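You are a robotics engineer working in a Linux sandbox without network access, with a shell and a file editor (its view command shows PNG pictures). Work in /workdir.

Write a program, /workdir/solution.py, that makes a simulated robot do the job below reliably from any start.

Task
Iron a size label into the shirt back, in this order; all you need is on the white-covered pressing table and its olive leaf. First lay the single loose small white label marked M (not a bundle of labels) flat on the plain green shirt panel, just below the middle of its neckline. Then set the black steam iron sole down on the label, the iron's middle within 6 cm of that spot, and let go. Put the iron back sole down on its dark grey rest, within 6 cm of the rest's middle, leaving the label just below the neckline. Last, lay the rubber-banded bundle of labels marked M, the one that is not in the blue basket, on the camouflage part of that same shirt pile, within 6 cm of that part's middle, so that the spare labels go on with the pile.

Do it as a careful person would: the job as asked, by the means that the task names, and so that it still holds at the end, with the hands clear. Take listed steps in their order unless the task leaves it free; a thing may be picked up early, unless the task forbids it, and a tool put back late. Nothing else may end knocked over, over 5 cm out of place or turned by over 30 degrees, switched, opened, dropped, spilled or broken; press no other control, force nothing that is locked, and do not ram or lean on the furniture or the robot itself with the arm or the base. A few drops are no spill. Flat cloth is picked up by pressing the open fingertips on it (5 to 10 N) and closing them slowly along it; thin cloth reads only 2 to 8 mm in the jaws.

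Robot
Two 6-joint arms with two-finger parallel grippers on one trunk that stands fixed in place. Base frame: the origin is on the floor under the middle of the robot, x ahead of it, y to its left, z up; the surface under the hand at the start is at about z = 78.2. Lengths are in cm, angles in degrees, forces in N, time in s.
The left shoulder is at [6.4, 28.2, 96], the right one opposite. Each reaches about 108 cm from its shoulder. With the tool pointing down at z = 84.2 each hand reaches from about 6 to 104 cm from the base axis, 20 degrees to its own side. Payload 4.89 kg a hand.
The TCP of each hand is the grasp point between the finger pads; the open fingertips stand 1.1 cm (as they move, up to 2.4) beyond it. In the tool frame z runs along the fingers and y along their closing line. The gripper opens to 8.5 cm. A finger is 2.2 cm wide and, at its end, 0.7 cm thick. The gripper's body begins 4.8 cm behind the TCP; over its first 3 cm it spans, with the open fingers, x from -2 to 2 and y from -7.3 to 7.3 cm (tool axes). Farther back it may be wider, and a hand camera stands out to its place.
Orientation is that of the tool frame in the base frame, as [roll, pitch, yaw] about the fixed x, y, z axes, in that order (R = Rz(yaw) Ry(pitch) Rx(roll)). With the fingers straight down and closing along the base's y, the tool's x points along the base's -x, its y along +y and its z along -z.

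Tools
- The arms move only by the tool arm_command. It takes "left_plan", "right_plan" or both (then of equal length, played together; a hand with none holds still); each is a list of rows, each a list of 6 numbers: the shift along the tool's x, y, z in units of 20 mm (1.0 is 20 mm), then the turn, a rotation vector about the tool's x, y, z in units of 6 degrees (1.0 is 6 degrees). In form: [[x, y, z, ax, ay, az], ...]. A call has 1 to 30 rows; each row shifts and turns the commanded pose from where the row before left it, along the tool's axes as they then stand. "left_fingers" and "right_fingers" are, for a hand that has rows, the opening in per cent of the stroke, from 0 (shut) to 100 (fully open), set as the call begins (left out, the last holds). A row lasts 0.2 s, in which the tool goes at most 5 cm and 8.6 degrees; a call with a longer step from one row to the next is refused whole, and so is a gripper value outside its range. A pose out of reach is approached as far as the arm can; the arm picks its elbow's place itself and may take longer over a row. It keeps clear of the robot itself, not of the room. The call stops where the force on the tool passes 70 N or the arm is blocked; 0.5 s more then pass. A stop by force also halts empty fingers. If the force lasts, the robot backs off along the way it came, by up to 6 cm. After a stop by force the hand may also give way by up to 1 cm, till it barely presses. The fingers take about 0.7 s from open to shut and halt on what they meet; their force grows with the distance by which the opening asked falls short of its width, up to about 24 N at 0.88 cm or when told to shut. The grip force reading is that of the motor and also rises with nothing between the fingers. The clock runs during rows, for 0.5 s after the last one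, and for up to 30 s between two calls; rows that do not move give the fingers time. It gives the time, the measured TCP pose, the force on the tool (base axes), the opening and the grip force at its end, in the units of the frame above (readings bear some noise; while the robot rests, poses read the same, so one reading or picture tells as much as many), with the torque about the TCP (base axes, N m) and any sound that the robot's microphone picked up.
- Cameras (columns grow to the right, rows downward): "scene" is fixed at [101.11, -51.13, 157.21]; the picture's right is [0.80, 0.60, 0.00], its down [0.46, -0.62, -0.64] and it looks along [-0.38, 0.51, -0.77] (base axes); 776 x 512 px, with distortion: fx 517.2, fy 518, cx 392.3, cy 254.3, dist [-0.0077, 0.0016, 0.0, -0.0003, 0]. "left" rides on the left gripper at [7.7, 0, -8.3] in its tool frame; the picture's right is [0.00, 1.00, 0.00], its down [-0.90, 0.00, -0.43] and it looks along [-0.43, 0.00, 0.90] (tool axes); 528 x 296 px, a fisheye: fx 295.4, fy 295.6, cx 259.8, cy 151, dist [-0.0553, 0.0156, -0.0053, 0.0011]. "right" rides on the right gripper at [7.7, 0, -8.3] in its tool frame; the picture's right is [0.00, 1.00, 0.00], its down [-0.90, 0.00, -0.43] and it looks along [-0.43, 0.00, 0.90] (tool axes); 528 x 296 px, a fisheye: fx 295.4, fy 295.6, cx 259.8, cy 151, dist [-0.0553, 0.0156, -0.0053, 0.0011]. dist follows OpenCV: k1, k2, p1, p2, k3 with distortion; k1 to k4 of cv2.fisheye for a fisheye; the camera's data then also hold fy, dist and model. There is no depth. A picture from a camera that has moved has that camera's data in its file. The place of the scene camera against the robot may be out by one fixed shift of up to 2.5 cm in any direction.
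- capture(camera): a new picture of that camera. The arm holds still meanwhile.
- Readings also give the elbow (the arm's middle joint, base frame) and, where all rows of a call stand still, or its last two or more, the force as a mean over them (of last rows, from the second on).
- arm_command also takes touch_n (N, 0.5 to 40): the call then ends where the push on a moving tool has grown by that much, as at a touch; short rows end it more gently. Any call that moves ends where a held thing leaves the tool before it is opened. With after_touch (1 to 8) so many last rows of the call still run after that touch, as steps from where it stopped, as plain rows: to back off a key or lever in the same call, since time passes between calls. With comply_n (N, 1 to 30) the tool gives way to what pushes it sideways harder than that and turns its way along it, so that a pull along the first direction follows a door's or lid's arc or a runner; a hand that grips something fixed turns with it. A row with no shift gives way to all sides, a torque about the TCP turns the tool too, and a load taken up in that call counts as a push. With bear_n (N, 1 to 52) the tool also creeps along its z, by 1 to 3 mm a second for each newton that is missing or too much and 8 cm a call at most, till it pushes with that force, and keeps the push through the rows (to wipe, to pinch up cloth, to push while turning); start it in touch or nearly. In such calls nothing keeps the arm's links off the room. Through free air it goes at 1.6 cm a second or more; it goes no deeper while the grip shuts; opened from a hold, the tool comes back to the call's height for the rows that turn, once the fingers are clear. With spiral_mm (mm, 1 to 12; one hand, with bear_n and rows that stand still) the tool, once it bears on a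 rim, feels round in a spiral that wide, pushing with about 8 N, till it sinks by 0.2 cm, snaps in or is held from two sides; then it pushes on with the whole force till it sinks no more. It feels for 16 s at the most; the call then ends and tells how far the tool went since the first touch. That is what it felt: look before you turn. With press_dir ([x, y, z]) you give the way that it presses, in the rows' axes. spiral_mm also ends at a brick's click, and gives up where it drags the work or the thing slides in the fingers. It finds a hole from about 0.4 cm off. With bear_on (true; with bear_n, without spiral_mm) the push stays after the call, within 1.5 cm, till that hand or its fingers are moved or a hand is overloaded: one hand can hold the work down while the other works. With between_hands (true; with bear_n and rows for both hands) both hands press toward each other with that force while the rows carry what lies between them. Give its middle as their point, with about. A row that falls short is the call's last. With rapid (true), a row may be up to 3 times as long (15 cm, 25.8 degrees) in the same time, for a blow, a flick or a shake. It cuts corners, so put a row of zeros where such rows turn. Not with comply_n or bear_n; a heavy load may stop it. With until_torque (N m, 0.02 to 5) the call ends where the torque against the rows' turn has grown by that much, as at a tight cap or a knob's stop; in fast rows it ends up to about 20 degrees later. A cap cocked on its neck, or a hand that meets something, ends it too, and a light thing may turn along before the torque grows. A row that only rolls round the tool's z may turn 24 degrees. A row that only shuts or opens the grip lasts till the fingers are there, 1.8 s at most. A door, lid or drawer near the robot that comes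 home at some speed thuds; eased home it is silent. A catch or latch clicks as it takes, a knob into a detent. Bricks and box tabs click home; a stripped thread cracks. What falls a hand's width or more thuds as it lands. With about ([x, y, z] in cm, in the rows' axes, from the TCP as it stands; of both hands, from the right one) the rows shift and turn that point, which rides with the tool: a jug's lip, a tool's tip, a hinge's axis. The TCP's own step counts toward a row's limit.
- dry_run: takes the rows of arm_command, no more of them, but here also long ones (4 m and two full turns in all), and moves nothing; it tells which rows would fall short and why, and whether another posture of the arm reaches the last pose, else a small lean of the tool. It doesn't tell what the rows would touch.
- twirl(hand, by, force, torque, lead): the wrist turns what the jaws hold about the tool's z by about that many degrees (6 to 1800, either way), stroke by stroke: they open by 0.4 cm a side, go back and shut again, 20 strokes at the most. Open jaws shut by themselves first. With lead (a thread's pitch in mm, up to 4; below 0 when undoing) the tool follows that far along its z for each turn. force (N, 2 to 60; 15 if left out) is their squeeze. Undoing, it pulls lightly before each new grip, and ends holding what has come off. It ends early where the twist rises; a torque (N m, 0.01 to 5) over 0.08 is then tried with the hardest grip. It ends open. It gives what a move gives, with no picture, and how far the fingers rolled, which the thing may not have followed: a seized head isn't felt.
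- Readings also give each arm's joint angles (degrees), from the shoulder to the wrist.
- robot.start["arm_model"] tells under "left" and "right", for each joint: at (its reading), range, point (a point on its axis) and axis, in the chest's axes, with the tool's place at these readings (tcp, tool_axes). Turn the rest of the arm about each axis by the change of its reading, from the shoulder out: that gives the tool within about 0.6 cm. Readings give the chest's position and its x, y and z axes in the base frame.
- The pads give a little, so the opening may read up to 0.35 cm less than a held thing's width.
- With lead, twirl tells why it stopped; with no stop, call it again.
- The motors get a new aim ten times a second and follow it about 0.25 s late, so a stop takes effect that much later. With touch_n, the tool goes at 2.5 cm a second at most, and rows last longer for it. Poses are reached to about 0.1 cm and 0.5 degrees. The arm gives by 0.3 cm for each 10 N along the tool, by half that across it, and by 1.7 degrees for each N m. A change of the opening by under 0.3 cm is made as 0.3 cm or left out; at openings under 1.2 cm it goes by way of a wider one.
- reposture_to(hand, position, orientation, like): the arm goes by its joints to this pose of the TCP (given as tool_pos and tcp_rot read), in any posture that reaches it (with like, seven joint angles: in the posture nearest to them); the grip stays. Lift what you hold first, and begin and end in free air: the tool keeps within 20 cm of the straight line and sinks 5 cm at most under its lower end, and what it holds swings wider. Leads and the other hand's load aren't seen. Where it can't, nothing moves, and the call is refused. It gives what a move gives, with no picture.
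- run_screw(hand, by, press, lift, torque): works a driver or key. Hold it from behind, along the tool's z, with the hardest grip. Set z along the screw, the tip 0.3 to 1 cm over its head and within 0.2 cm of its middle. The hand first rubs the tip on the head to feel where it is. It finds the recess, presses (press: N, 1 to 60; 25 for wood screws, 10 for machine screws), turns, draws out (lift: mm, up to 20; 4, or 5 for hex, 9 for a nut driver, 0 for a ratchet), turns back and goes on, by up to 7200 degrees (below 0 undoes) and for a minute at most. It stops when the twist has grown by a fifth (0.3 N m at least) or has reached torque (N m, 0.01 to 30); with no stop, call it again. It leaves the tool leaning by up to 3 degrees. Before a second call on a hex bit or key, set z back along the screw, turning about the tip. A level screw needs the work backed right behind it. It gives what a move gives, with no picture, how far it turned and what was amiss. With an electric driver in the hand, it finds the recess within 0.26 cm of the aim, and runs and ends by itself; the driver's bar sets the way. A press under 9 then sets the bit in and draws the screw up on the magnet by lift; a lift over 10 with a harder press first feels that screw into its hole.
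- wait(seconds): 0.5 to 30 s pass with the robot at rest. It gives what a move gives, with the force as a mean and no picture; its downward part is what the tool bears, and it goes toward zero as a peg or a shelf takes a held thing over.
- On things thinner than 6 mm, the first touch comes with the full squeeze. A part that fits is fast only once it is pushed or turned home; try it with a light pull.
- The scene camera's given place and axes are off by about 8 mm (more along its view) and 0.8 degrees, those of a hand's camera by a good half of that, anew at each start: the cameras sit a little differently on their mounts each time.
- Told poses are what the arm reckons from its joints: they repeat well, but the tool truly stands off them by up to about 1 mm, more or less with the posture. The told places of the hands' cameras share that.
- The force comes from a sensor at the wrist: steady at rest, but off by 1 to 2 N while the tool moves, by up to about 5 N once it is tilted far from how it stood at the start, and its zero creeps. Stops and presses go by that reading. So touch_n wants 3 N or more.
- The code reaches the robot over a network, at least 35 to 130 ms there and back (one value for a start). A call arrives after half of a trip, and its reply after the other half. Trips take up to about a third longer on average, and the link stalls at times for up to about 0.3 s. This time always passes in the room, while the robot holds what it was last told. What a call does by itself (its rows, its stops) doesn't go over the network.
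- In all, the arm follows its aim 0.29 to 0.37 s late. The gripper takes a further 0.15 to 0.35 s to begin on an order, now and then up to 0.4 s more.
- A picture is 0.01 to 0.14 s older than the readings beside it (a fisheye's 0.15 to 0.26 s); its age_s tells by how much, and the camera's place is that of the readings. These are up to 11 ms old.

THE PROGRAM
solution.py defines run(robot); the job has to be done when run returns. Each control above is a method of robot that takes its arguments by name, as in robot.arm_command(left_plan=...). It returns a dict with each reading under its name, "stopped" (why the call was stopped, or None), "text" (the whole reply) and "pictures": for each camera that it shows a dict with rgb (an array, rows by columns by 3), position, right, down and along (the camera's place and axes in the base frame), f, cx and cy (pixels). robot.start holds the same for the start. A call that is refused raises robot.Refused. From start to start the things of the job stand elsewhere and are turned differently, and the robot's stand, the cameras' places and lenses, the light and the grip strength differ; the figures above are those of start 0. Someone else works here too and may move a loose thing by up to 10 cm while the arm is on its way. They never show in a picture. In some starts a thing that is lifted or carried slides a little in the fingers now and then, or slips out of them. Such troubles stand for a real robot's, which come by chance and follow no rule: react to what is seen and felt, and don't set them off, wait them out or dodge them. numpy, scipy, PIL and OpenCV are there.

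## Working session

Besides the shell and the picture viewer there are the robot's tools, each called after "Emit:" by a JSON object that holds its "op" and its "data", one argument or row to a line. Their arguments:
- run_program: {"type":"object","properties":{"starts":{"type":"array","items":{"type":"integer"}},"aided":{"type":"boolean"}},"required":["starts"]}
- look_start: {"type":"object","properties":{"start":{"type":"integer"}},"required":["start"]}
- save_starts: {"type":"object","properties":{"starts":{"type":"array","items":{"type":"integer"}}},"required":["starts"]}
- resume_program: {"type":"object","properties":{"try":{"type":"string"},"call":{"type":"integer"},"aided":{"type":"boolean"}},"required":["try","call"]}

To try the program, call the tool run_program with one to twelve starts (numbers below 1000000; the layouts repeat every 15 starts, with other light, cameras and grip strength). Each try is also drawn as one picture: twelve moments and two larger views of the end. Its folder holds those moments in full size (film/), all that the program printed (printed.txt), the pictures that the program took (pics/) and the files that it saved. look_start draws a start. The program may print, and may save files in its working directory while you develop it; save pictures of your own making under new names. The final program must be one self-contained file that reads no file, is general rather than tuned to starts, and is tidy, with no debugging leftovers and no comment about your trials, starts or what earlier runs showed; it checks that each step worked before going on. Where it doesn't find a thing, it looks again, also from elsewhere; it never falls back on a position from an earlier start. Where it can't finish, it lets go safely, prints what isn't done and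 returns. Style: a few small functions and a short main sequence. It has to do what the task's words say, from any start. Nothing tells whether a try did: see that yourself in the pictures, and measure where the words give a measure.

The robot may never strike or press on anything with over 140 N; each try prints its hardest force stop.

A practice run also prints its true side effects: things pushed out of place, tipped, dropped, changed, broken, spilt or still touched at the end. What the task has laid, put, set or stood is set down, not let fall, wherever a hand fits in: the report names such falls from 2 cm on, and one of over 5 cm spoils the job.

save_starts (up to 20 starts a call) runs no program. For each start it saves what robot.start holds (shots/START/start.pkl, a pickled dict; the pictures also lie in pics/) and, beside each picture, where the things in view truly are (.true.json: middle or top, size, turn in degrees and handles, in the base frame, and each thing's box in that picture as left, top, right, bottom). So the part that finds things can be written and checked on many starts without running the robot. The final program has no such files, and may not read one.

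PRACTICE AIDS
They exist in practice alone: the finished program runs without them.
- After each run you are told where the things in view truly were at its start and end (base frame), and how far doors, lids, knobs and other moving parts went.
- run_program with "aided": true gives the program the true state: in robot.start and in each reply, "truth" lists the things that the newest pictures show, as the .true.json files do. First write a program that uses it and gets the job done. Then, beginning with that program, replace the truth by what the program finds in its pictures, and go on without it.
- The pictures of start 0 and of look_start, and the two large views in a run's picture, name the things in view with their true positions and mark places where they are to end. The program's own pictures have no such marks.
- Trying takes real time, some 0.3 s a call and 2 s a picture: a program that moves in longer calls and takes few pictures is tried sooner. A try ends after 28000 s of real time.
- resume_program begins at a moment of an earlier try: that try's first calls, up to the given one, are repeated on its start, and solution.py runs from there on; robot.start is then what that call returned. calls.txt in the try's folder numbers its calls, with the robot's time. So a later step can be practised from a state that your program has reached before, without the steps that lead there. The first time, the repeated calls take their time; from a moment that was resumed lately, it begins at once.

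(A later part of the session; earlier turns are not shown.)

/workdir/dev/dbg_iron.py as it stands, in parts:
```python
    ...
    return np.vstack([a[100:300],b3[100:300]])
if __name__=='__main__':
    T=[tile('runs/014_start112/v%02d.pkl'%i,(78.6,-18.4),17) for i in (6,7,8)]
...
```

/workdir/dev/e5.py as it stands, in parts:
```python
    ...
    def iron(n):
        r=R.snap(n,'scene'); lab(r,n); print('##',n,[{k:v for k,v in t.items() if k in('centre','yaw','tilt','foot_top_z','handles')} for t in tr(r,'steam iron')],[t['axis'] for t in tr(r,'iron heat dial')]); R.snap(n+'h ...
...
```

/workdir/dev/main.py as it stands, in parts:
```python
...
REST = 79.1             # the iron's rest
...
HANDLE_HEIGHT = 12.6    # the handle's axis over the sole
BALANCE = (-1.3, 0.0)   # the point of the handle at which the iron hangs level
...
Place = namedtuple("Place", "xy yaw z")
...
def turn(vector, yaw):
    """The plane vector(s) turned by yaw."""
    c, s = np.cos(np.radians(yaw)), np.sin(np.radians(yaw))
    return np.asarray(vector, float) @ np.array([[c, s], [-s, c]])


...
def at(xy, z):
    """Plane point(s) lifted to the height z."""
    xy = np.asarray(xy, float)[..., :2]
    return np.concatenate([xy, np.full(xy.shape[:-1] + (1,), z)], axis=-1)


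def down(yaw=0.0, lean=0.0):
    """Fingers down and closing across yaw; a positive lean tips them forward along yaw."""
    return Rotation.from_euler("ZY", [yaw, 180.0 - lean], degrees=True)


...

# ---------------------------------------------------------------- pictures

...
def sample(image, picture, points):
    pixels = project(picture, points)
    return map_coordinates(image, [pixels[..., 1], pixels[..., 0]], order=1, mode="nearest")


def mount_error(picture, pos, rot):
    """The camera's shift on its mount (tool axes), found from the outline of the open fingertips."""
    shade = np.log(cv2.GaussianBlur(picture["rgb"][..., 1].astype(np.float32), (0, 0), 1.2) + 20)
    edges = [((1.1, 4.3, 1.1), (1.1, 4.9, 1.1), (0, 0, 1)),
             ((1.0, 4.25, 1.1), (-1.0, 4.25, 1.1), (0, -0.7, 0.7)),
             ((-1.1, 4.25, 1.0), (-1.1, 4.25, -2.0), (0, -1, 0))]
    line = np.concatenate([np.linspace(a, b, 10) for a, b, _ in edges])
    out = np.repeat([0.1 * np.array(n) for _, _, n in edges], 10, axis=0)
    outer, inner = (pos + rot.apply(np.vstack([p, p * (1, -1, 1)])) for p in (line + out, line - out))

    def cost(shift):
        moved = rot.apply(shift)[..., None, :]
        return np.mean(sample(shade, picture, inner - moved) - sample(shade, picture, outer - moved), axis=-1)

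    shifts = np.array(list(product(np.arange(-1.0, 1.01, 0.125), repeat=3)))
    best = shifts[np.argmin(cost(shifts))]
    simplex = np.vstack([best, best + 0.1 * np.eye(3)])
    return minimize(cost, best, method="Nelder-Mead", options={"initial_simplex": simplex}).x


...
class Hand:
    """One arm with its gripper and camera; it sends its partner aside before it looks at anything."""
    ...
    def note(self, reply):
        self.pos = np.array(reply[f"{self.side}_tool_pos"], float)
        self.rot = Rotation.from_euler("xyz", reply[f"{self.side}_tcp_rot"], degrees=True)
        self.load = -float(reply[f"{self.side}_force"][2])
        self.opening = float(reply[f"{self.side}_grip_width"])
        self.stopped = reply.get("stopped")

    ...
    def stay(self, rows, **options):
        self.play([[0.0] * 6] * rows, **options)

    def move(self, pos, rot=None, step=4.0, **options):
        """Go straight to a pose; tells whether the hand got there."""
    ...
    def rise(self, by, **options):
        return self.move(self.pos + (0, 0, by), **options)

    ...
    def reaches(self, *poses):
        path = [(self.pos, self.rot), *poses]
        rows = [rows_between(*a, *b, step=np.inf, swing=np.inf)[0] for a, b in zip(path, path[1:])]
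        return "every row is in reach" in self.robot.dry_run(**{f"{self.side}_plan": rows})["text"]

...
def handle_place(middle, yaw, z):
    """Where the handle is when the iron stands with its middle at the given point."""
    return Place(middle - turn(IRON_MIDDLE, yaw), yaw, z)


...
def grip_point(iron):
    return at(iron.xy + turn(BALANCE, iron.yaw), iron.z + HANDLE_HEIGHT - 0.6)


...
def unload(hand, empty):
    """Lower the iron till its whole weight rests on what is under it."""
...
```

View /workdir/dev/s.png

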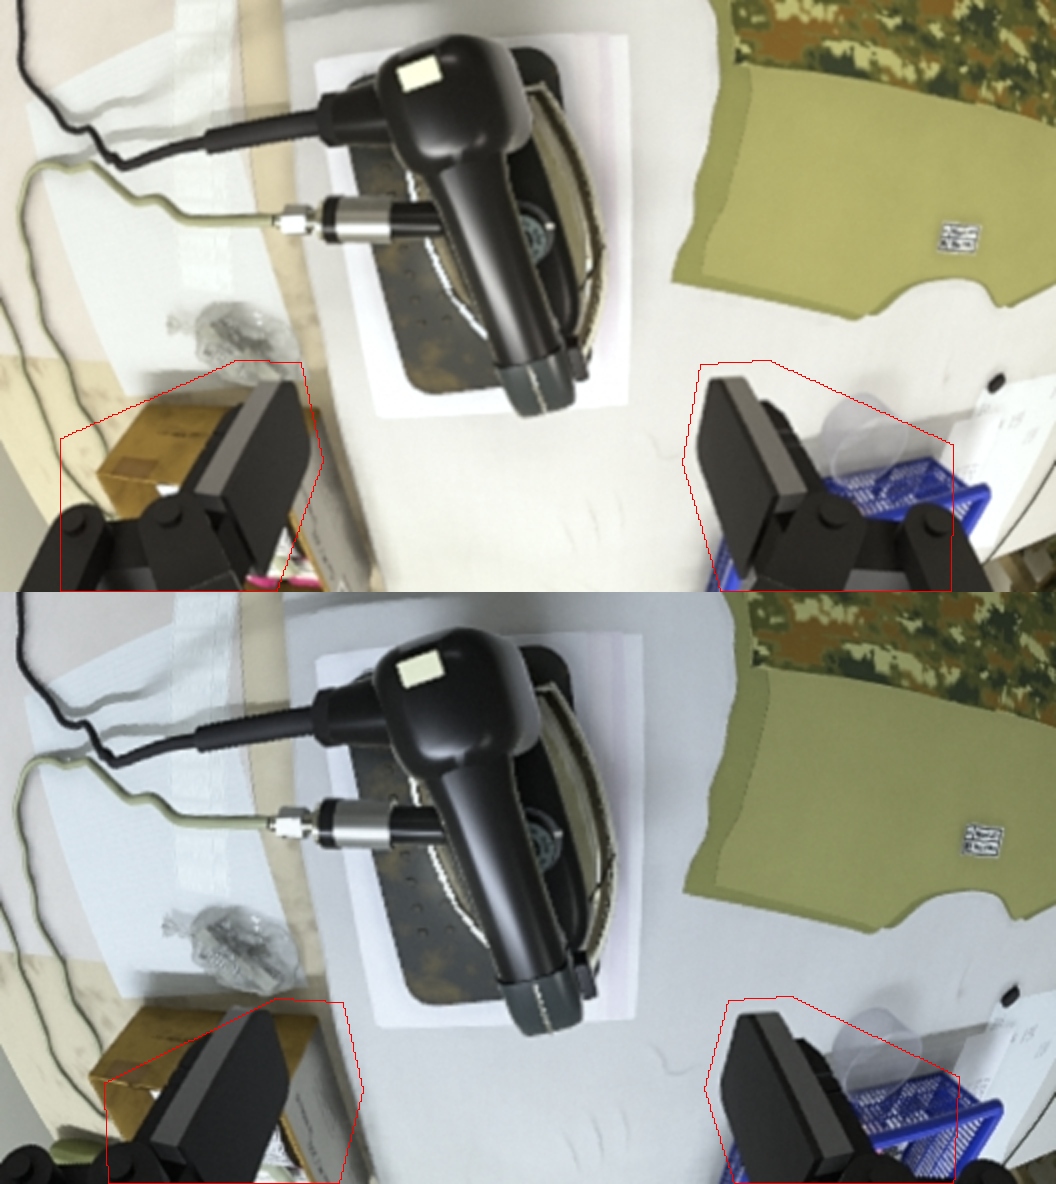

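```bash
cd /workdir && cat > dev/d7.py <<'E'
import sys,glob,json,time,numpy as np,cv2
sys.path.insert(0,'dev')
from main import *
from PIL import Image
np.set_printoptions(precision=2,suppress=True,sign=' ')
def me(picture,pos,rot,rng=2.0,step=0.2):
    shade = np.log(cv2.GaussianBlur(picture["rgb"][..., 1].astype(np.float32), (0, 0), 1.2) + 20)
    edges = [((1.1, 4.3, 1.1), (1.1, 4.9, 1.1), (0, 0, 1)),
             ((1.0, 4.25, 1.1), (-1.0, 4.25, 1.1), (0, -0.7, 0.7)),
             ((-1.1, 4.25, 1.0), (-1.1, 4.25, -2.0), (0, -1, 0))]
    line = np.concatenate([np.linspace(a, b, 10) for a, b, _ in edges])
    out = np.repeat([0.1 * np.array(n) for _, _, n in edges], 10, axis=0)
    outer, inner = (pos + rot.apply(np.vstack([p, p * (1, -1, 1)])) for p in (line + out, line - out))
    def cost(shift):
        moved = rot.apply(shift)[..., None, :]
        return np.mean(sample(shade, picture, inner - moved) - sample(shade, picture, outer - moved), axis=-1)
    shifts = np.array(list(product(np.arange(-rng, rng+.01, step), repeat=3)))
    best = shifts[np.argmin(cost(shifts))]
    simplex = np.vstack([best, best + 0.1 * np.eye(3)])
    r=minimize(cost, best, method="Nelder-Mead", options={"initial_simplex": simplex})
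    return r.x,r.fun
if __name__=='__main__':
  import pickle
  for d in sorted(glob.glob('runs/01[34]_*')):
    for h in('left','right'):
        ims=[np.array(Image.open(f).convert('RGB')) for f in sorted(glob.glob(f'{d}/pics/*_{h}.png'))]
        s=pickle.load(open('shots/0/start.pkl','rb')); p=dict(s['pictures'][h]); pos=np.array(s[h+'_tool_pos']); rot=Rotation.from_euler('xyz',s[h+'_tcp_rot'],degrees=True)
        t=time.time()
        ref=me(dict(p,rgb=np.max(ims,0)),pos,rot,step=.125); t=time.time()-t
        a=me(dict(p,rgb=ims[1]),pos,rot,step=.125); b=me(dict(p,rgb=np.max(ims[:2],0)),pos,rot,step=.125)
        print(d[-3:],h[0],ref[0],'%.2f'%ref[1],'| one',a[0]-ref[0],'| two',b[0]-ref[0],'%.2f'%b[1],'%.1fs'%t)
E
python3 dev/d7.py; grep -n '' runs/014_start108/calls.txt | sed -n 68,90p | cut -c1-150; cat dev/x1.py | head -40
```

```text
100 l [-0.03  0.05 -0.14] -0.58 | one [-0.03  0.   -0.02] | two [ 0.01 -0.    0.01] -0.59 0.5s
100 r [-1.01 -0.3   1.06] -0.68 | one [ 0.04  0.02 -0.02] | two [ 0.04 -0.   -0.02] -0.65 0.3s
101 l [ 0.49  0.24 -0.21] -0.65 | one [-0.01  0.   -0.  ] | two [-0.01  0.    0.  ] -0.66 0.4s
101 r [-0.14 -0.06  0.33] -0.72 | one [-0.01  0.02  0.04] | two [ 0.01 -0.01 -0.01] -0.69 0.3s
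102 l [ 0.58 -0.49 -0.07] -0.58 | one [-0.03 -0.   -0.  ] | two [-0.   -0.    0.02] -0.59 0.4s
102 r [ 0.    0.14 -0.31] -0.70 | one [ 0.02  0.01  0.02] | two [ 0.    0.    0.03] -0.59 0.3s
103 l [-0.35 -0.07  0.85] -0.72 | one [-0.02  0.   -0.  ] | two [ 0.    0.    0.01] -0.75 0.4s
103 r [-0.45 -0.2   0.56] -0.71 | one [ 0.09  0.01 -0.09] | two [ 0.04 -0.01 -0.03] -0.65 0.3s
104 l [ 0.42  0.11 -0.46] -0.64 | one [-0.01 -0.01  0.04] | two [ 0.01  0.    0.01] -0.66 0.5s
104 r [-0.15  0.05  0.35] -0.76 | one [ 0.1   0.02 -0.13] | two [ 0.04 -0.02 -0.04] -0.76 0.3s
109 l [-0.36 -0.04  0.43] -0.69 | one [-0.   -0.01  0.02] | two [-0.   -0.01  0.02] -0.67 0.5s
109 r [ 0.4   0.23  0.77] -0.71 | one [ 0.07 -0.04 -0.07] | two [ 0.04 -0.01 -0.03] -0.73 0.3s
105 l [ 0.16  0.12 -0.05] -0.68 | one [-0.02  0.    0.03] | two [-0.01  0.    0.03] -0.69 0.5s
105 r [-0.09 -0.21  0.09] -0.65 | one [ 0.01 -0.01 -0.01] | two [ 0.01 -0.    0.  ] -0.65 0.3s
106 l [-0.06  0.13  0.05] -0.68 | one [-0.01 -0.    0.01] | two [-0.   -0.    0.01] -0.69 0.4s
106 r [ 0.1   0.38 -0.05] -0.73 | one [-0.    0.02  0.12] | two [ 0.04 -0.01 -0.03] -0.75 0.4s
107 l [-0.4  -0.76  1.12] -0.70 | one [ 0. -0.  0.] | two [ 0. -0.  0.] -0.69 0.5s
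107 r [ 0.51 -0.62  0.47] -0.73 | one [ 0.08  0.02 -0.07] | two [-0.   -0.01  0.01] -0.71 0.3s
108 l [-0.04  0.19 -0.16] -0.63 | one [-0.01 -0.01  0.01] | two [-0.01 -0.    0.02] -0.62 0.4s
108 r [ 0.08  0.27  0.14] -0.73 | one [ 0.09 -0.   -0.1 ] | two [ 0.06 -0.02 -0.07] -0.71 0.3s
110 l [-0.15 -0.58  0.94] -0.66 | one [-0.01 -0.01  0.03] | two [-0.01 -0.01  0.03] -0.64 0.3s
110 r [-0.42  0.34  0.  ] -0.66 | one [ 0.03  0.02 -0.03] | two [ 0.01 -0.    0.  ] -0.66 0.4s
111 l [ 0.25  0.14  0.39] -0.64 | one [-0.   -0.    0.01] | two [-0.   -0.    0.01] -0.62 0.3s
111 r [-0.01  0.2  -0.15] -0.70 | one [ 0.05 -0.   -0.06] | two [-0.01 -0.   -0.01] -0.69 0.3s
112 l [ 0.55 -0.22  0.28] -0.67 | one [-0.01 -0.    0.01] | two [ 0.01 -0.    0.01] -0.70 0.3s
112 r [-0.54  0.28  1.61] -0.70 | one [-0.01  0.07  0.06] | two [ 0.02  0.   -0.  ] -0.76 0.3s
113 l [-0.   -0.08  0.87] -0.65 | one [-0.01 -0.01  0.03] | two [-0.01 -0.01  0.02] -0.63 0.3s
113 r [ 0.23  0.54  0.09] -0.73 | one [ 0.09  0.01 -0.07] | two [ 0.03  0.01 -0.05] -0.69 0.3s
114 l [ 0.46 -0.14  0.57] -0.66 | one [-0.03 -0.    0.02] | two [-0.01 -0.01  0.02] -0.69 0.3s
114 r [-0.45 -0.23  0.61] -0.74 | one [ 0.    0.01 -0.04] | two [ 0.03 -0.   -0.02] -0.68 0.3s
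68:68 95.6 s arm_command
69:69 96.9 s arm_command
70:70 97.0 s dry_run
71:71 97.1 s dry_run
72:72 97.2 s dry_run
73:73 97.2 s dry_run
74:74 97.3 s dry_run
75:75 98.4 s arm_command
76:76 99.5 s arm_command
77:77 99.6 s capture
78:78 100.0 s dry_run
79:79 100.1 s dry_run
80:80 100.2 s dry_run
81:81 101.5 s arm_command
82:82 102.7 s arm_command
83:83 106.5 s arm_command
84:84 109.3 s arm_command
85:85 112.1 s arm_command
86:86 113.4 s arm_command
87:87 117.0 s arm_command
88:88 118.4 s arm_command
89:89 118.5 s dry_run
90:90 118.5 s dry_run

def _tr(r,name):
    t=r.get('truth',[]); t=t.get('things',[]) if isinstance(t,dict) else t
    return [x for x in t if x['name']==name]
def snap(robot,n):
    r=robot.capture(camera='scene'); _pk.dump(r,open(n+'.pkl','wb'))
    _log('##',n,[(t['centre'],t['yaw']) for t in _tr(r,'iron rest')],[t['centre'] for t in _tr(r,'uncut label strip')])
def run(robot):
    h=Hand(robot,'right'); R=np.array([86.6,-25.6])
    for i,(d,y) in enumerate([((-14,41),19),((-22,38),0),((-22,27),0),((-22,16),0),((-22,5),0),((-4.5,1.1),8.5)]):
        h.move(at(R+d,93.7),down(y,20),step=2); snap(robot,'s%d'%i)
```

```bash
cd /workdir && sed -n 52,67p runs/014_start108/calls.txt; python3 - <<'E'
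import json
for c in ('right','scene'):
    for t in json.load(open(f'shots/3/pics/000_{c}.true.json'))['things']:
        if 'iron' in t['name'] or 'steam' in t['name']: print(c,t)
E
cat > dev/x2.py <<'E'

def _tr(r,name):
    t=r.get('truth',[]); t=t.get('things',[]) if isinstance(t,dict) else t
    return [x for x in t if x['name']==name]
def snap(robot,n,h):
    r=robot.capture(camera='scene')
    I=_tr(r,'steam iron')
    print(n,r['time'],'tcp',h.pos,'load %.1f w %.2f'%(h.load,h.opening),[(t['centre'],t['yaw'],t.get('tilt'),t['handles']) for t in I])
def run(robot):
    h=Hand(robot,'right'); iron=Place(np.array([78.4,-23.5]),16.5,REST)
    grip,rot=grip_point(iron),down(iron.yaw,10)
    h.move(grip-rot.apply((0,0,8)),rot,opening=7.5); h.stay(2); snap(robot,'before',h)
    h.move(grip,step=1.5,touch_n=10); h.stay(5,opening=0); snap(robot,'shut',h)
    h.rise(2.0,step=0.5); snap(robot,'lifted',h)
    for i in range(3):
        h.stay(10); snap(robot,'still',h)
    for st in (0.2,0.5,1.0):
        h.move(h.pos+(0,2,0),step=st); snap(robot,'step %.1f'%st,h)
        h.move(h.pos-(0,2,0),step=st); snap(robot,'back %.1f'%st,h)
E
cat dev/main.py dev/hook.py dev/x2.py > solution.py
```

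```text
52 76.7 s dry_run
53 76.8 s dry_run
54 76.9 s dry_run
55 76.9 s dry_run
56 78.3 s arm_command
57 79.4 s arm_command
58 79.5 s capture
59 79.8 s dry_run
60 79.9 s dry_run
61 80.0 s dry_run
62 81.4 s arm_command
63 82.5 s arm_command
64 86.4 s arm_command
65 89.1 s arm_command
66 91.0 s arm_command
67 93.1 s arm_command
right {'name': 'steam iron', 'centre': [81.2, -26.0, 86.3], 'size': [27.0, 18.5, 14.2], 'yaw': 17.0, 'tilt': 0, 'foot_top_z': [79.1, 93.4], 'handles': [[78.7, -23.4, 91.7]], 'box': [136, 215, 290, 320]}
right {'name': 'iron rest', 'centre': [81.6, -25.6, 78.6], 'size': [14.4, 24.8, 1.1], 'yaw': -82.0, 'tilt': 0, 'foot_top_z': [78.1, 79.2], 'box': [171, 201, 284, 304]}
right {'name': 'iron heat dial', 'centre': [78.7, -22.6, 87.1], 'handles': [[78.7, -22.6, 87.2]], 'moves': 'turns', 'axis': [0.0, 0.0, -1.0], 'pivot': [78.7, -22.6, 86.6], 'now': 180.0, 'shut_open': [0.0, 240.0], 'box': [244, 287, 261, 306]}
right {'name': 'steam button', 'centre': [83.5, -19.6, 91.8], 'moves': 'slides', 'axis': [0.29, -0.96, 0.0], 'now': -0.0, 'shut_open': [0.0, 0.4]}
scene {'name': 'steam iron', 'centre': [81.2, -26.0, 86.3], 'size': [27.0, 18.5, 14.2], 'yaw': 17.0, 'tilt': 0, 'foot_top_z': [79.1, 93.4], 'handles': [[78.7, -23.4, 91.7]], 'box': [419, 291, 604, 431]}
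scene {'name': 'iron rest', 'centre': [81.6, -25.6, 78.6], 'size': [14.4, 24.8, 1.1], 'yaw': -82.0, 'tilt': 0, 'foot_top_z': [78.1, 79.2], 'box': [424, 367, 632, 455]}
scene {'name': 'iron heat dial', 'centre': [78.7, -22.6, 87.1], 'handles': [[78.7, -22.6, 87.2]], 'moves': 'turns', 'axis': [0.0, 0.0, -1.0], 'pivot': [78.7, -22.6, 86.6], 'now': 180.0, 'shut_open': [0.0, 240.0], 'box': [492, 328, 519, 349]}
scene {'name': 'steam button', 'centre': [83.5, -19.6, 91.8], 'moves': 'slides', 'axis': [0.29, -0.96, 0.0], 'now': -0.0, 'shut_open': [0.0, 0.4], 'box': [536, 290, 553, 296]}
```

Emit:
{"op": "resume_program", "data": {
  "try": "014_start108",
  "call": 58,
  "aided": true
}}

```text
start 108: the program crashed; ended at 82 s after 3 calls; force stops 0; side effects: none; picture: runs/015_start108/film.png
truly, at the start (base frame, cm): size label middle [38.0, 5.0, 78.0], its own corners [[35.0, 6.2, 78.0], [38.9, 1.9, 78.0], [41.0, 3.8, 78.0], [37.1, 8.1, 78.0]], 100% lying open; panel neck area top [80.0, 16.3, 78.0], turned -90.0 degrees; steam iron middle [81.2, -26.0, 86.3], turned 17.0 degrees; pressing table top [96.0, 30.0, 78.0], turned -90.0 degrees; iron rest middle [81.6, -25.6, 78.6], turned -82.0 degrees; rubber-banded label bundle middle [42.1, -7.9, 78.8], turned -13.0 degrees; iron heat dial middle [78.7, -22.6, 87.1], turned to 180.0 degrees (shut 0.0, open 240.0); steam button middle [83.5, -19.6, 91.8], slid to -0.0 (shut 0.0, open 0.4); loose paper leaf middle [82.6, -26.5, 78.1], its own corners [[67.4, -18.7, 78.1], [68.6, -36.3, 78.1], [97.7, -34.3, 78.1], [96.6, -16.8, 78.2]], 100% lying open; loose paper leaf middle [82.6, -25.9, 78.1], its own corners [[67.6, -17.2, 78.1], [68.4, -35.9, 78.0], [97.6, -34.7, 78.1], [96.8, -15.9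, 78.1]], 100% lying open; loose paper leaf middle [82.6, -25.3, 78.0], its own corners [[67.3, -16.4, 78.1], [68.8, -36.4, 78.0], [97.9, -34.2, 78.0], [96.4, -14.3, 78.0]], 100% lying open; loose paper leaf middle [82.6, -24.8, 78.0], its own corners [[67.4, -15.1, 78.0], [68.6, -36.1, 78.0], [97.8, -34.5, 78.0], [96.6, -13.5, 78.0]], 100% lying open; shirt back panel middle [59.0, 15.9, 78.3], its own corners [[49.4, 44.8, 78.3], [50.0, -12.5, 78.2], [53.8, -10.6, 78.4], [61.1, 32.0, 78.5]], 57% lying open; shirt back panel middle [67.3, 16.8, 78.2], its own corners [[48.4, 44.3, 78.2], [49.9, -11.2, 78.2], [84.6, -8.8, 78.2], [77.6, 36.3, 78.3]], 100% lying open; shirt back panel middle [67.7, 17.7, 78.0], its own corners [[47.9, 46.2, 78.0], [50.4, -12.3, 78.0], [85.4, -8.6, 78.0], [82.6, 46.3, 78.0]], 100% lying open; shirt back panel middle [67.9, 16.1, 78.1], its own corners [[49.2, 45.6, 78.1], [50.1, -14.2, 78.0], [85.5, -11.1, 78.0], [83.1, 44.2, 78.1]], 100% lying open
truly, at the end (base frame, cm): size label middle [80.7, 17.9, 78.5], its own corners [[79.2, 20.7, 78.7], [79.4, 15.1, 78.7], [82.2, 15.2, 78.6], [82.0, 20.8, 78.7]], 100% lying open; panel neck area top [80.0, 16.3, 78.0], turned -90.0 degrees; steam iron middle [81.2, -26.0, 86.3], turned 17.0 degrees; pressing table top [96.0, 30.0, 78.0], turned -90.0 degrees; iron rest middle [81.6, -25.6, 78.6], turned -82.0 degrees; rubber-banded label bundle middle [42.1, -7.9, 78.8], turned -13.0 degrees; steam button middle [83.5, -19.6, 91.8], slid to -0.0 (shut 0.0, open 0.4); iron heat dial middle [78.7, -22.6, 87.1], turned to 180.0 degrees (shut 0.0, open 240.0); loose paper leaf middle [82.6, -25.3, 78.0], its own corners [[67.3, -16.4, 78.1], [68.8, -36.4, 78.0], [97.9, -34.2, 78.0], [96.4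, -14.3, 78.0]], 100% lying open; loose paper leaf middle [82.6, -24.8, 78.0], its own corners [[67.4, -15.1, 78.0], [68.6, -36.1, 78.0], [97.8, -34.5, 78.0], [96.6, -13.5, 78.0]], 100% lying open; loose paper leaf middle [82.6, -25.9, 78.1], its own corners [[67.6, -17.2, 78.1], [68.4, -35.9, 78.0], [97.6, -34.7, 78.1], [96.8, -15.9, 78.1]], 100% lying open; loose paper leaf middle [82.6, -26.5, 78.1], its own corners [[67.4, -18.7, 78.1], [68.6, -36.3, 78.1], [97.7, -34.3, 78.1], [96.6, -16.8, 78.2]], 100% lying open; looped cloth scrap middle [61.0, 58.7, 78.5]; bundle ticket middle [61.6, 61.9, 78.0], its own corners [[58.1, 63.5, 78.0], [59.1, 59.0, 78.0], [65.1, 60.4, 78.0], [64.1, 64.9, 78.0]], 100% lying open; knotted offcut bag middle [92.3, -46.8, 76.3]; uncut label strip middle [56.6, -45.8, 75.0], its own corners [[26.5, -38.5, 75.0], [25.7, -44.3, 75.0], [86.7, -53.1, 75.0], [87.5, -47.3, 75.0]], 100% lying open
truly, parts that move: iron heat dial turns from 0 (shut) to 240 (open) degrees: 180 at the start, 180 to 180 on the way, 180 at the end; steam button slides from 0 (shut) to 4 (open) mm: -0 at the start, -0 to -0 on the way, -0 at the end; binder clip handle turns from 0 (shut) to 36 (open) degrees: -0 at the start, -0 to -0 on the way, -0 at the end; lighter trigger slides from 0 (shut) to 5 (open) mm: -0 at the start, -0 to -0 on the way, -0 at the end
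Traceback (most recent call last):
  File "solution.py", line 661, in run
    h.move(grip-rot.apply((0,0,8)),rot,opening=7.5); h.stay(2); snap(robot,'before',h)
                                                                ~~~~^^^^^^^^^^^^^^^^^^
  File "solution.py", line 657, in snap
    print(n,r['time'],'tcp',h.pos,'load %.1f w %.2f'%(h.load,h.opening),[(t['centre'],t['yaw'],t.get('tilt'),t['handles']) for t in I])
            ~^^^^^^^^
KeyError: 'time'
```

```bash
cd /workdir && cat > dev/x2.py <<'E'

def _tr(r,name):
    t=r.get('truth',[]); t=t.get('things',[]) if isinstance(t,dict) else t
    return [x for x in t if x['name']==name]
_k=[0]
def snap(robot,n,h,pic=False):
    r=robot.capture(camera='right')
    I=_tr(r,'steam iron')
    if pic: _k[0]+=1; _pk.dump(r,open('s%02d.pkl'%_k[0],'wb'))
    if not I: print(n,'no iron'); return None
    t=I[0]; hd=np.array(t['handles'][0])
    print('%-10s t%.0f'%(n,h._r['time']),'tcp',h.pos,'load %.1f w %.2f'%(h.load,h.opening),'handle-tcp',hd-h.pos,'yaw',t['yaw'],'tilt',t['tilt'],'foot',t['foot_top_z'][0])
    return Place(hd[:2],t['yaw'],t['foot_top_z'][0])
def run(robot):
    h=Hand(robot,'right'); iron=Place(np.array([78.4,-23.5]),16.5,REST)
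    grip,rot=grip_point(iron),down(iron.yaw,10)
    h.move(grip-rot.apply((0,0,8)),rot,opening=7.5); h.stay(2); snap(robot,'before',h)
    h.move(grip,step=1.5,touch_n=10); h.stay(5,opening=0); snap(robot,'shut',h,1)
    h.rise(2.0,step=0.5); snap(robot,'lifted',h,1)
    for i in range(3):
        h.stay(10); snap(robot,'still',h)
    for st in (0.2,0.5,1.0):
        h.move(h.pos+(0,2,0),step=st); snap(robot,'step %.1f'%st,h)
        h.move(h.pos-(0,2,0),step=st); snap(robot,'back %.1f'%st,h,1)
E
cat dev/main.py dev/hook.py dev/x2.py > solution.py
```

```text
(no output)
```

Emit:
{"op": "resume_program", "data": {
  "try": "014_start108",
  "call": 58,
  "aided": true
}}

```text
start 108: the program ran to its end; ended at 110 s after 26 calls; force stops 0; side effects: iron is still touched; picture: runs/016_start108/film.png
truly, at the start (base frame, cm): size label middle [38.0, 5.0, 78.0], its own corners [[35.0, 6.2, 78.0], [38.9, 1.9, 78.0], [41.0, 3.8, 78.0], [37.1, 8.1, 78.0]], 100% lying open; panel neck area top [80.0, 16.3, 78.0], turned -90.0 degrees; steam iron middle [81.2, -26.0, 86.3], turned 17.0 degrees; pressing table top [96.0, 30.0, 78.0], turned -90.0 degrees; iron rest middle [81.6, -25.6, 78.6], turned -82.0 degrees; rubber-banded label bundle middle [42.1, -7.9, 78.8], turned -13.0 degrees; iron heat dial middle [78.7, -22.6, 87.1], turned to 180.0 degrees (shut 0.0, open 240.0); steam button middle [83.5, -19.6, 91.8], slid to -0.0 (shut 0.0, open 0.4); loose paper leaf middle [82.6, -26.5, 78.1], its own corners [[67.4, -18.7, 78.1], [68.6, -36.3, 78.1], [97.7, -34.3, 78.1], [96.6, -16.8, 78.2]], 100% lying open; loose paper leaf middle [82.6, -25.9, 78.1], its own corners [[67.6, -17.2, 78.1], [68.4, -35.9, 78.0], [97.6, -34.7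, 78.1], [96.8, -15.9, 78.1]], 100% lying open; loose paper leaf middle [82.6, -25.3, 78.0], its own corners [[67.3, -16.4, 78.1], [68.8, -36.4, 78.0], [97.9, -34.2, 78.0], [96.4, -14.3, 78.0]], 100% lying open; loose paper leaf middle [82.6, -24.8, 78.0], its own corners [[67.4, -15.1, 78.0], [68.6, -36.1, 78.0], [97.8, -34.5, 78.0], [96.6, -13.5, 78.0]], 100% lying open; shirt back panel middle [59.0, 15.9, 78.3], its own corners [[49.4, 44.8, 78.3], [50.0, -12.5, 78.2], [53.8, -10.6, 78.4], [61.1, 32.0, 78.5]], 57% lying open; shirt back panel middle [67.3, 16.8, 78.2], its own corners [[48.4, 44.3, 78.2], [49.9, -11.2, 78.2], [84.6, -8.8, 78.2], [77.6, 36.3, 78.3]], 100% lying open; shirt back panel middle [67.7, 17.7, 78.0], its own corners [[47.9, 46.2, 78.0], [50.4, -12.3, 78.0], [85.4, -8.6, 78.0], [82.6, 46.3, 78.0]], 100% lying open; shirt back panel middle [67.9, 16.1, 78.1], its own corners [[49.2, 45.6, 78.1], [50.1, -14.2, 78.0], [85.5, -11.1, 78.0], [83.1, 44.2, 78.1]], 100% lying open
truly, at the end (base frame, cm): size label middle [80.7, 17.9, 78.5], its own corners [[79.2, 20.7, 78.7], [79.4, 15.1, 78.7], [82.2, 15.2, 78.6], [82.0, 20.8, 78.7]], 100% lying open; panel neck area top [80.0, 16.3, 78.0], turned -90.0 degrees; steam iron middle [81.3, -25.5, 86.4], turned 17.0 degrees; pressing table top [96.0, 30.0, 78.0], turned -90.0 degrees; iron rest middle [81.6, -26.6, 78.6], turned -80.0 degrees; rubber-banded label bundle middle [42.1, -7.9, 78.8], turned -13.0 degrees; iron heat dial middle [78.7, -22.1, 87.3], turned to 180.0 degrees (shut 0.0, open 240.0); steam button middle [83.5, -19.2, 92.0], slid to -0.0 (shut 0.0, open 0.4); loose paper leaf middle [82.3, -25.6, 78.0], its own corners [[66.9, -16.4, 78.0], [68.6, -37.3, 78.0], [97.7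, -34.8, 78.0], [96.0, -13.9, 78.0]], 100% lying open; loose paper leaf middle [82.3, -26.1, 78.0], its own corners [[66.8, -17.6, 78.1], [68.8, -37.5, 78.0], [97.9, -34.5, 78.0], [95.8, -14.6, 78.0]], 100% lying open; loose paper leaf middle [82.3, -26.7, 78.1], its own corners [[67.1, -18.4, 78.1], [68.5, -37.1, 78.0], [97.6, -35.0, 78.1], [96.2, -16.3, 78.1]], 100% lying open; loose paper leaf middle [82.3, -27.3, 78.1], its own corners [[67.0, -19.9, 78.1], [68.7, -37.5, 78.1], [97.7, -34.7, 78.2], [96.0, -17.1, 78.1]], 100% lying open; knotted offcut bag middle [92.3, -46.8, 76.3]; looped cloth scrap middle [61.0, 58.7, 78.5]; uncut label strip middle [56.6, -45.8, 75.0], its own corners [[26.5, -38.5, 75.0], [25.7, -44.3, 75.0], [86.7, -53.1, 75.0], [87.5, -47.4, 75.0]], 100% lying open; bundle ticket middle [61.6, 61.9, 78.0], its own corners [[58.1, 63.5, 78.0], [59.1, 59.0, 78.0], [65.1, 60.4, 78.0], [64.1, 64.9, 78.0]], 100% lying open
truly, parts that move: iron heat dial turns from 0 (shut) to 240 (open) degrees: 180 at the start, 180 to 180 on the way, 180 at the end; steam button slides from 0 (shut) to 4 (open) mm: -0 at the start, -0 to -0 on the way, -0 at the end
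before     t82 tcp [ 75.83 -24.29  98.95] load -0.3 w 7.51 handle-tcp [ 2.87  0.89 -7.25] yaw 17.0 tilt 0 foot 79.1
shut       t89 tcp [ 77.15 -23.81  91.13] load -0.5 w 3.16 handle-tcp [1.55 0.41 0.57] yaw 17.0 tilt 0 foot 79.1
lifted     t90 tcp [ 77.26 -23.81  92.39] load 20.6 w 3.20 handle-tcp [1.54 0.41 0.01] yaw 17.0 tilt 4 foot 78.5
still      t93 tcp [ 77.26 -23.81  92.42] load 20.9 w 3.20 handle-tcp [ 1.54  0.41 -0.32] yaw 17.0 tilt 3 foot 78.7
still      t96 tcp [ 77.26 -23.82  92.42] load 20.7 w 3.20 handle-tcp [ 1.54  0.42 -0.32] yaw 17.0 tilt 3 foot 78.7
still      t99 tcp [ 77.26 -23.82  92.42] load 20.6 w 3.20 handle-tcp [ 1.54  0.42 -0.32] yaw 17.0 tilt 3 foot 78.7
step 0.2   t102 tcp [ 77.26 -21.85  93.03] load 19.4 w 3.20 handle-tcp [ 1.54  0.45 -1.13] yaw 17.0 tilt 1 foot 79.1
back 0.2   t104 tcp [ 77.3  -23.62  93.61] load 9.2 w 3.20 handle-tcp [ 1.5   0.42 -1.31] yaw 17.0 tilt 6 foot 78.3
step 0.5   t106 tcp [ 77.23 -21.99  93.34] load 12.8 w 3.23 handle-tcp [ 1.47  0.39 -1.54] yaw 17.0 tilt 1 foot 79.0
back 0.5   t108 tcp [ 77.26 -23.51  93.71] load 4.8 w 3.23 handle-tcp [ 1.54  0.41 -1.61] yaw 17.0 tilt 4 foot 78.6
step 1.0   t109 tcp [ 77.14 -22.14  93.56] load 5.4 w 3.23 handle-tcp [ 1.56  0.44 -1.76] yaw 16.0 tilt 2 foot 79.0
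back 1.0   t110 tcp [ 77.19 -23.49  93.69] load 2.8 w 3.23 handle-tcp [ 1.51  0.49 -1.79] yaw 17.0 tilt 2 foot 78.9
```

```bash
cd /workdir && for d in runs/01[34]_*; do awk -v d=${d: -3} '$2=="r" && $4=="0" {print d, $(NF)}' $d/log.txt | head -1; done | tr '\n' ';'; python3 - <<'E'
from PIL import Image
import pickle
a=Image.open('shots/3/pics/000_scene.png').crop((400,270,640,460)).resize((720,570),Image.LANCZOS)
b=Image.fromarray(pickle.load(open('runs/016_start108/s01.pkl','rb'))['pictures']['right']['rgb']).resize((660,370))
W=Image.new('RGB',(1380,570));W.paste(a,(0,0));W.paste(b,(720,0));W.save('dev/s.png')
E
```

```text
100 41.7;101 40.2;102 26.8;103 23.0;104 30.0;109 26.6;105 42.2;106 36.9;107 40.0;108 19.9;110 39.0;111 41.3;113 27.4;114 31.4;
```

View /workdir/dev/s.png

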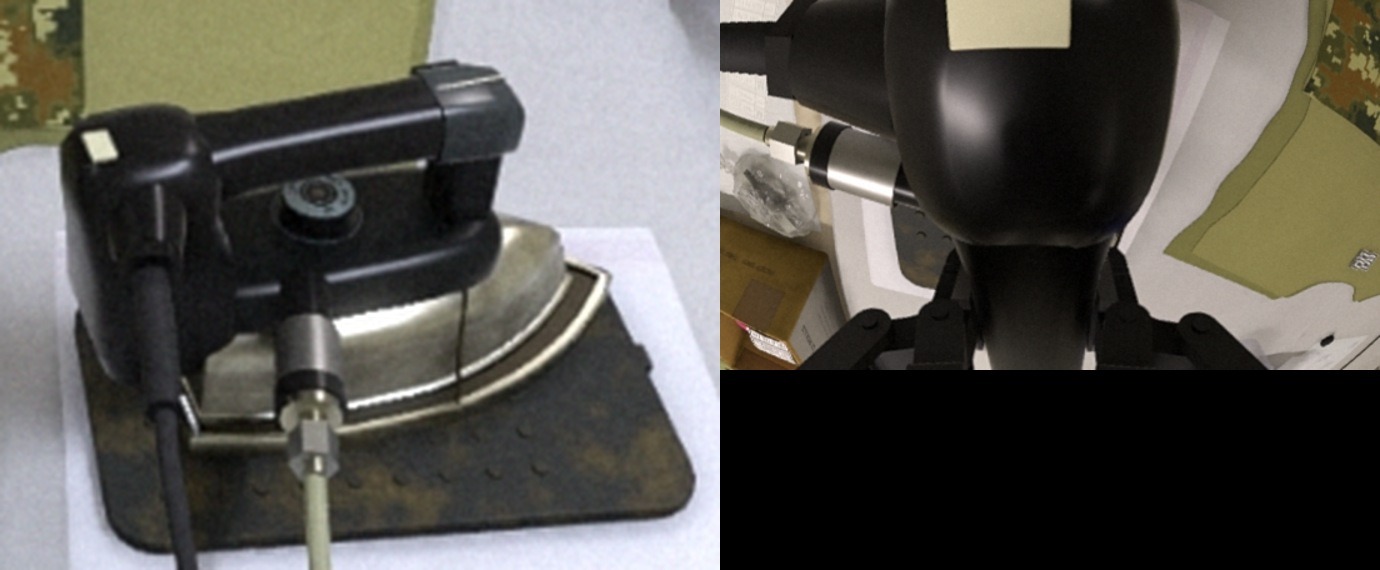

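```bash
cd /workdir && python3 - <<'E'
s=open('dev/x2.py').read()
s=s[:s.index('def run')]+'''
def dn(yaw,lean,roll): return Rotation.from_euler("ZXY",[yaw,roll,180-lean],degrees=True)
def run(robot):
    h=Hand(robot,'right'); iron=Place(np.array([78.7,-23.4]),17,REST)
    for name,mid,yaws in (('neck',(86.5,28),(-10,0,10,20,30,40)),('rest',(87.6,-15),(0,8,17,25)),('restR',(87.6,-26),(0,8,17,25)),('near',(63,-26),(-2,8)),('near2',(63,15),(-2,8))):
        for roll in (45,55):
            o=[]
            for yaw in yaws:
                p=handle_place(np.array(mid,float),yaw,REST)
                ok=[l for l in range(0,31,5) if h.reaches((grip_point(p)+(0,0,4),dn(yaw,l,roll)))]
                o.append((yaw,ok[:1]+ok[-1:]))
            print(name,roll,o)
    for roll,lean in ((45,10),):
        grip,rot=at(iron.xy+turn(BALANCE,iron.yaw),iron.z+HANDLE_HEIGHT),dn(iron.yaw,lean,roll)
        h.move(grip-rot.apply((0,0,8)),rot,opening=5.0); h.stay(2); snap(robot,'before',h,1)
        h.move(grip,step=1.5,touch_n=5); snap(robot,'in',h,1); h.stay(5,opening=0); snap(robot,'shut',h,1)
        _pk.dump(robot.capture(camera='scene'),open('s_scene.pkl','wb'))
        h.rise(2.6,step=0.5); snap(robot,'lifted',h,1)
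        h.stay(10); snap(robot,'still',h)
        for st in (1.0,2.0,3.0):
            h.move(h.pos+(0,6,0),step=st); snap(robot,'step %.1f'%st,h)
            h.move(h.pos-(0,6,0),step=st); snap(robot,'back %.1f'%st,h)
        h.move(h.pos-(6,0,0),step=3); snap(robot,'x',h);h.move(h.pos+(6,0,0),step=3); snap(robot,'x',h)
        unload(h,0); snap(robot,'down',h)
        h.stay(5,opening=5.0); snap(robot,'open',h)
        h.move(h.pos-rot.apply((0,0,10))); snap(robot,'out',h)
'''
open('dev/x2.py','w').write(s)
E
cat dev/main.py dev/hook.py dev/x2.py > solution.py
```

```text
(no output)
```

Emit:
{"op": "resume_program", "data": {
  "try": "014_start108",
  "call": 58,
  "aided": true
}}

```text
start 108: the program ran to its end; ended at 143 s after 291 calls; force stops 0; side effects: none; picture: runs/017_start108/film.png
truly, at the start (base frame, cm): size label middle [38.0, 5.0, 78.0], its own corners [[35.0, 6.2, 78.0], [38.9, 1.9, 78.0], [41.0, 3.8, 78.0], [37.1, 8.1, 78.0]], 100% lying open; panel neck area top [80.0, 16.3, 78.0], turned -90.0 degrees; steam iron middle [81.2, -26.0, 86.3], turned 17.0 degrees; pressing table top [96.0, 30.0, 78.0], turned -90.0 degrees; iron rest middle [81.6, -25.6, 78.6], turned -82.0 degrees; rubber-banded label bundle middle [42.1, -7.9, 78.8], turned -13.0 degrees; iron heat dial middle [78.7, -22.6, 87.1], turned to 180.0 degrees (shut 0.0, open 240.0); steam button middle [83.5, -19.6, 91.8], slid to -0.0 (shut 0.0, open 0.4); loose paper leaf middle [82.6, -26.5, 78.1], its own corners [[67.4, -18.7, 78.1], [68.6, -36.3, 78.1], [97.7, -34.3, 78.1], [96.6, -16.8, 78.2]], 100% lying open; loose paper leaf middle [82.6, -25.9, 78.1], its own corners [[67.6, -17.2, 78.1], [68.4, -35.9, 78.0], [97.6, -34.7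, 78.1], [96.8, -15.9, 78.1]], 100% lying open; loose paper leaf middle [82.6, -25.3, 78.0], its own corners [[67.3, -16.4, 78.1], [68.8, -36.4, 78.0], [97.9, -34.2, 78.0], [96.4, -14.3, 78.0]], 100% lying open; loose paper leaf middle [82.6, -24.8, 78.0], its own corners [[67.4, -15.1, 78.0], [68.6, -36.1, 78.0], [97.8, -34.5, 78.0], [96.6, -13.5, 78.0]], 100% lying open; shirt back panel middle [59.0, 15.9, 78.3], its own corners [[49.4, 44.8, 78.3], [50.0, -12.5, 78.2], [53.8, -10.6, 78.4], [61.1, 32.0, 78.5]], 57% lying open; shirt back panel middle [67.3, 16.8, 78.2], its own corners [[48.4, 44.3, 78.2], [49.9, -11.2, 78.2], [84.6, -8.8, 78.2], [77.6, 36.3, 78.3]], 100% lying open; shirt back panel middle [67.7, 17.7, 78.0], its own corners [[47.9, 46.2, 78.0], [50.4, -12.3, 78.0], [85.4, -8.6, 78.0], [82.6, 46.3, 78.0]], 100% lying open; shirt back panel middle [67.9, 16.1, 78.1], its own corners [[49.2, 45.6, 78.1], [50.1, -14.2, 78.0], [85.5, -11.1, 78.0], [83.1, 44.2, 78.1]], 100% lying open
truly, at the end (base frame, cm): size label middle [80.7, 17.9, 78.5], its own corners [[79.2, 20.7, 78.7], [79.4, 15.1, 78.7], [82.2, 15.2, 78.6], [82.0, 20.8, 78.7]], 100% lying open; panel neck area top [80.0, 16.3, 78.0], turned -90.0 degrees; steam iron middle [81.1, -25.9, 86.3], turned 16.0 degrees; pressing table top [96.0, 30.0, 78.0], turned -90.0 degrees; iron rest middle [81.6, -25.7, 78.6], turned -82.0 degrees; rubber-banded label bundle middle [42.1, -7.9, 78.8], turned -13.0 degrees; iron heat dial middle [78.6, -22.4, 87.1], turned to 180.0 degrees (shut 0.0, open 240.0); steam button middle [83.5, -19.5, 91.7], slid to -0.0 (shut 0.0, open 0.4); loose paper leaf middle [82.6, -26.5, 78.1], its own corners [[67.4, -18.7, 78.1], [68.6, -36.3, 78.1], [97.7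, -34.3, 78.1], [96.6, -16.8, 78.2]], 100% lying open; loose paper leaf middle [82.6, -25.9, 78.1], its own corners [[67.6, -17.2, 78.1], [68.4, -36.0, 78.0], [97.6, -34.7, 78.1], [96.8, -15.9, 78.1]], 100% lying open; loose paper leaf middle [82.6, -25.3, 78.0], its own corners [[67.3, -16.4, 78.0], [68.8, -36.4, 78.0], [97.9, -34.2, 78.0], [96.4, -14.3, 78.0]], 100% lying open; loose paper leaf middle [82.6, -24.8, 78.0], its own corners [[67.4, -15.2, 78.0], [68.6, -36.1, 78.0], [97.8, -34.5, 78.0], [96.6, -13.5, 78.0]], 100% lying open; knotted offcut bag middle [92.3, -46.8, 76.3]; output sheet middle [81.4, -55.6, 75.0], its own corners [[63.4, -46.0, 75.0], [66.7, -69.8, 75.0], [99.4, -65.2, 75.0], [96.1, -41.4, 75.0]], 100% lying open; looped cloth scrap middle [61.0, 58.7, 78.5]; uncut label strip middle [56.6, -45.8, 75.0], its own corners [[26.5, -38.5, 75.0], [25.7, -44.3, 75.0], [86.7, -53.1, 75.0], [87.5, -47.3, 75.0]], 100% lying open
truly, parts that move: iron heat dial turns from 0 (shut) to 240 (open) degrees: 180 at the start, 180 to 180 on the way, 180 at the end; steam button slides from 0 (shut) to 4 (open) mm: -0 at the start, -0 to -0 on the way, -0 at the end
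neck 45 [(-10, [10, 30]), (0, [15, 30]), (10, [15, 30]), (20, [20, 30]), (30, [25, 30]), (40, [30, 30])]
neck 55 [(-10, [5, 30]), (0, [10, 30]), (10, [15, 30]), (20, [20, 30]), (30, [25, 30]), (40, [])]
rest 45 [(0, [0, 30]), (8, [0, 30]), (17, [0, 30]), (25, [0, 30])]
rest 55 [(0, [0, 30]), (8, [0, 30]), (17, [0, 30]), (25, [0, 30])]
restR 45 [(0, [0, 30]), (8, [0, 30]), (17, [0, 30]), (25, [0, 30])]
restR 55 [(0, [0, 30]), (8, [0, 30]), (17, [0, 30]), (25, [0, 30])]
near 45 [(-2, [0, 30]), (8, [0, 30])]
near 55 [(-2, [0, 30]), (8, [0, 30])]
near2 45 [(-2, [0, 30]), (8, [0, 30])]
near2 55 [(-2, [0, 30]), (8, [0, 30])]
before     t104 tcp [ 77.83 -29.46  97.23] load 0.2 w 5.03 handle-tcp [ 0.87  6.06 -5.53] yaw 17.0 tilt 0 foot 79.1
in         t108 tcp [ 77.45 -23.82  91.68] load 0.3 w 5.03 handle-tcp [1.25 0.42 0.02] yaw 17.0 tilt 0 foot 79.1
shut       t110 tcp [ 77.45 -23.78  91.69] load -1.0 w 3.20 handle-tcp [1.25 0.38 0.01] yaw 17.0 tilt 0 foot 79.1
lifted     t113 tcp [ 77.47 -23.85  94.28] load 22.1 w 3.20 handle-tcp [1.23 0.35 0.02] yaw 17.0 tilt 0 foot 81.7
still      t116 tcp [ 77.47 -23.84  94.26] load 22.1 w 3.20 handle-tcp [1.23 0.34 0.04] yaw 17.0 tilt 0 foot 81.6
step 1.0   t118 tcp [ 77.46 -17.81  94.27] load 21.7 w 3.20 handle-tcp [ 1.24  0.41 -0.07] yaw 17.0 tilt 1 foot 81.4
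back 1.0   t120 tcp [ 77.48 -23.79  94.26] load 21.3 w 3.20 handle-tcp [ 1.22  0.39 -0.06] yaw 17.0 tilt 1 foot 81.4
step 2.0   t121 tcp [ 77.52 -17.86  94.27] load 21.6 w 3.20 handle-tcp [ 1.28  0.46 -0.07] yaw 17.0 tilt 2 foot 81.2
back 2.0   t122 tcp [ 77.42 -23.85  94.32] load 21.4 w 3.20 handle-tcp [ 1.28  0.45 -0.12] yaw 16.0 tilt 1 foot 81.3
step 3.0   t124 tcp [ 77.45 -17.81  94.26] load 21.4 w 3.20 handle-tcp [ 1.25  0.51 -0.06] yaw 16.0 tilt 3 foot 80.7
back 3.0   t125 tcp [ 77.5  -23.83  94.26] load 21.0 w 3.20 handle-tcp [ 1.2   0.63 -0.26] yaw 16.0 tilt 1 foot 81.2
x          t126 tcp [ 71.43 -23.84  94.22] load 21.8 w 3.20 handle-tcp [ 1.17  0.54 -0.12] yaw 16.0 tilt 1 foot 81.1
x          t129 tcp [ 77.46 -23.84  94.36] load 21.4 w 3.20 handle-tcp [ 1.24  0.54 -0.16] yaw 15.0 tilt 1 foot 81.2
down       t137 tcp [ 77.44 -23.86  91.97] load -0.6 w 3.20 handle-tcp [ 1.26  0.56 -0.27] yaw 16.0 tilt 0 foot 79.1
open       t141 tcp [ 77.41 -23.89  91.99] load 0.6 w 4.96 handle-tcp [ 1.19  0.69 -0.29] yaw 16.0 tilt 0 foot 79.1
out        t143 tcp [ 77.72 -31.03  98.17] load 1.0 w 4.96 handle-tcp [ 0.88  7.83 -6.47] yaw 16.0 tilt 0 foot 79.1
```

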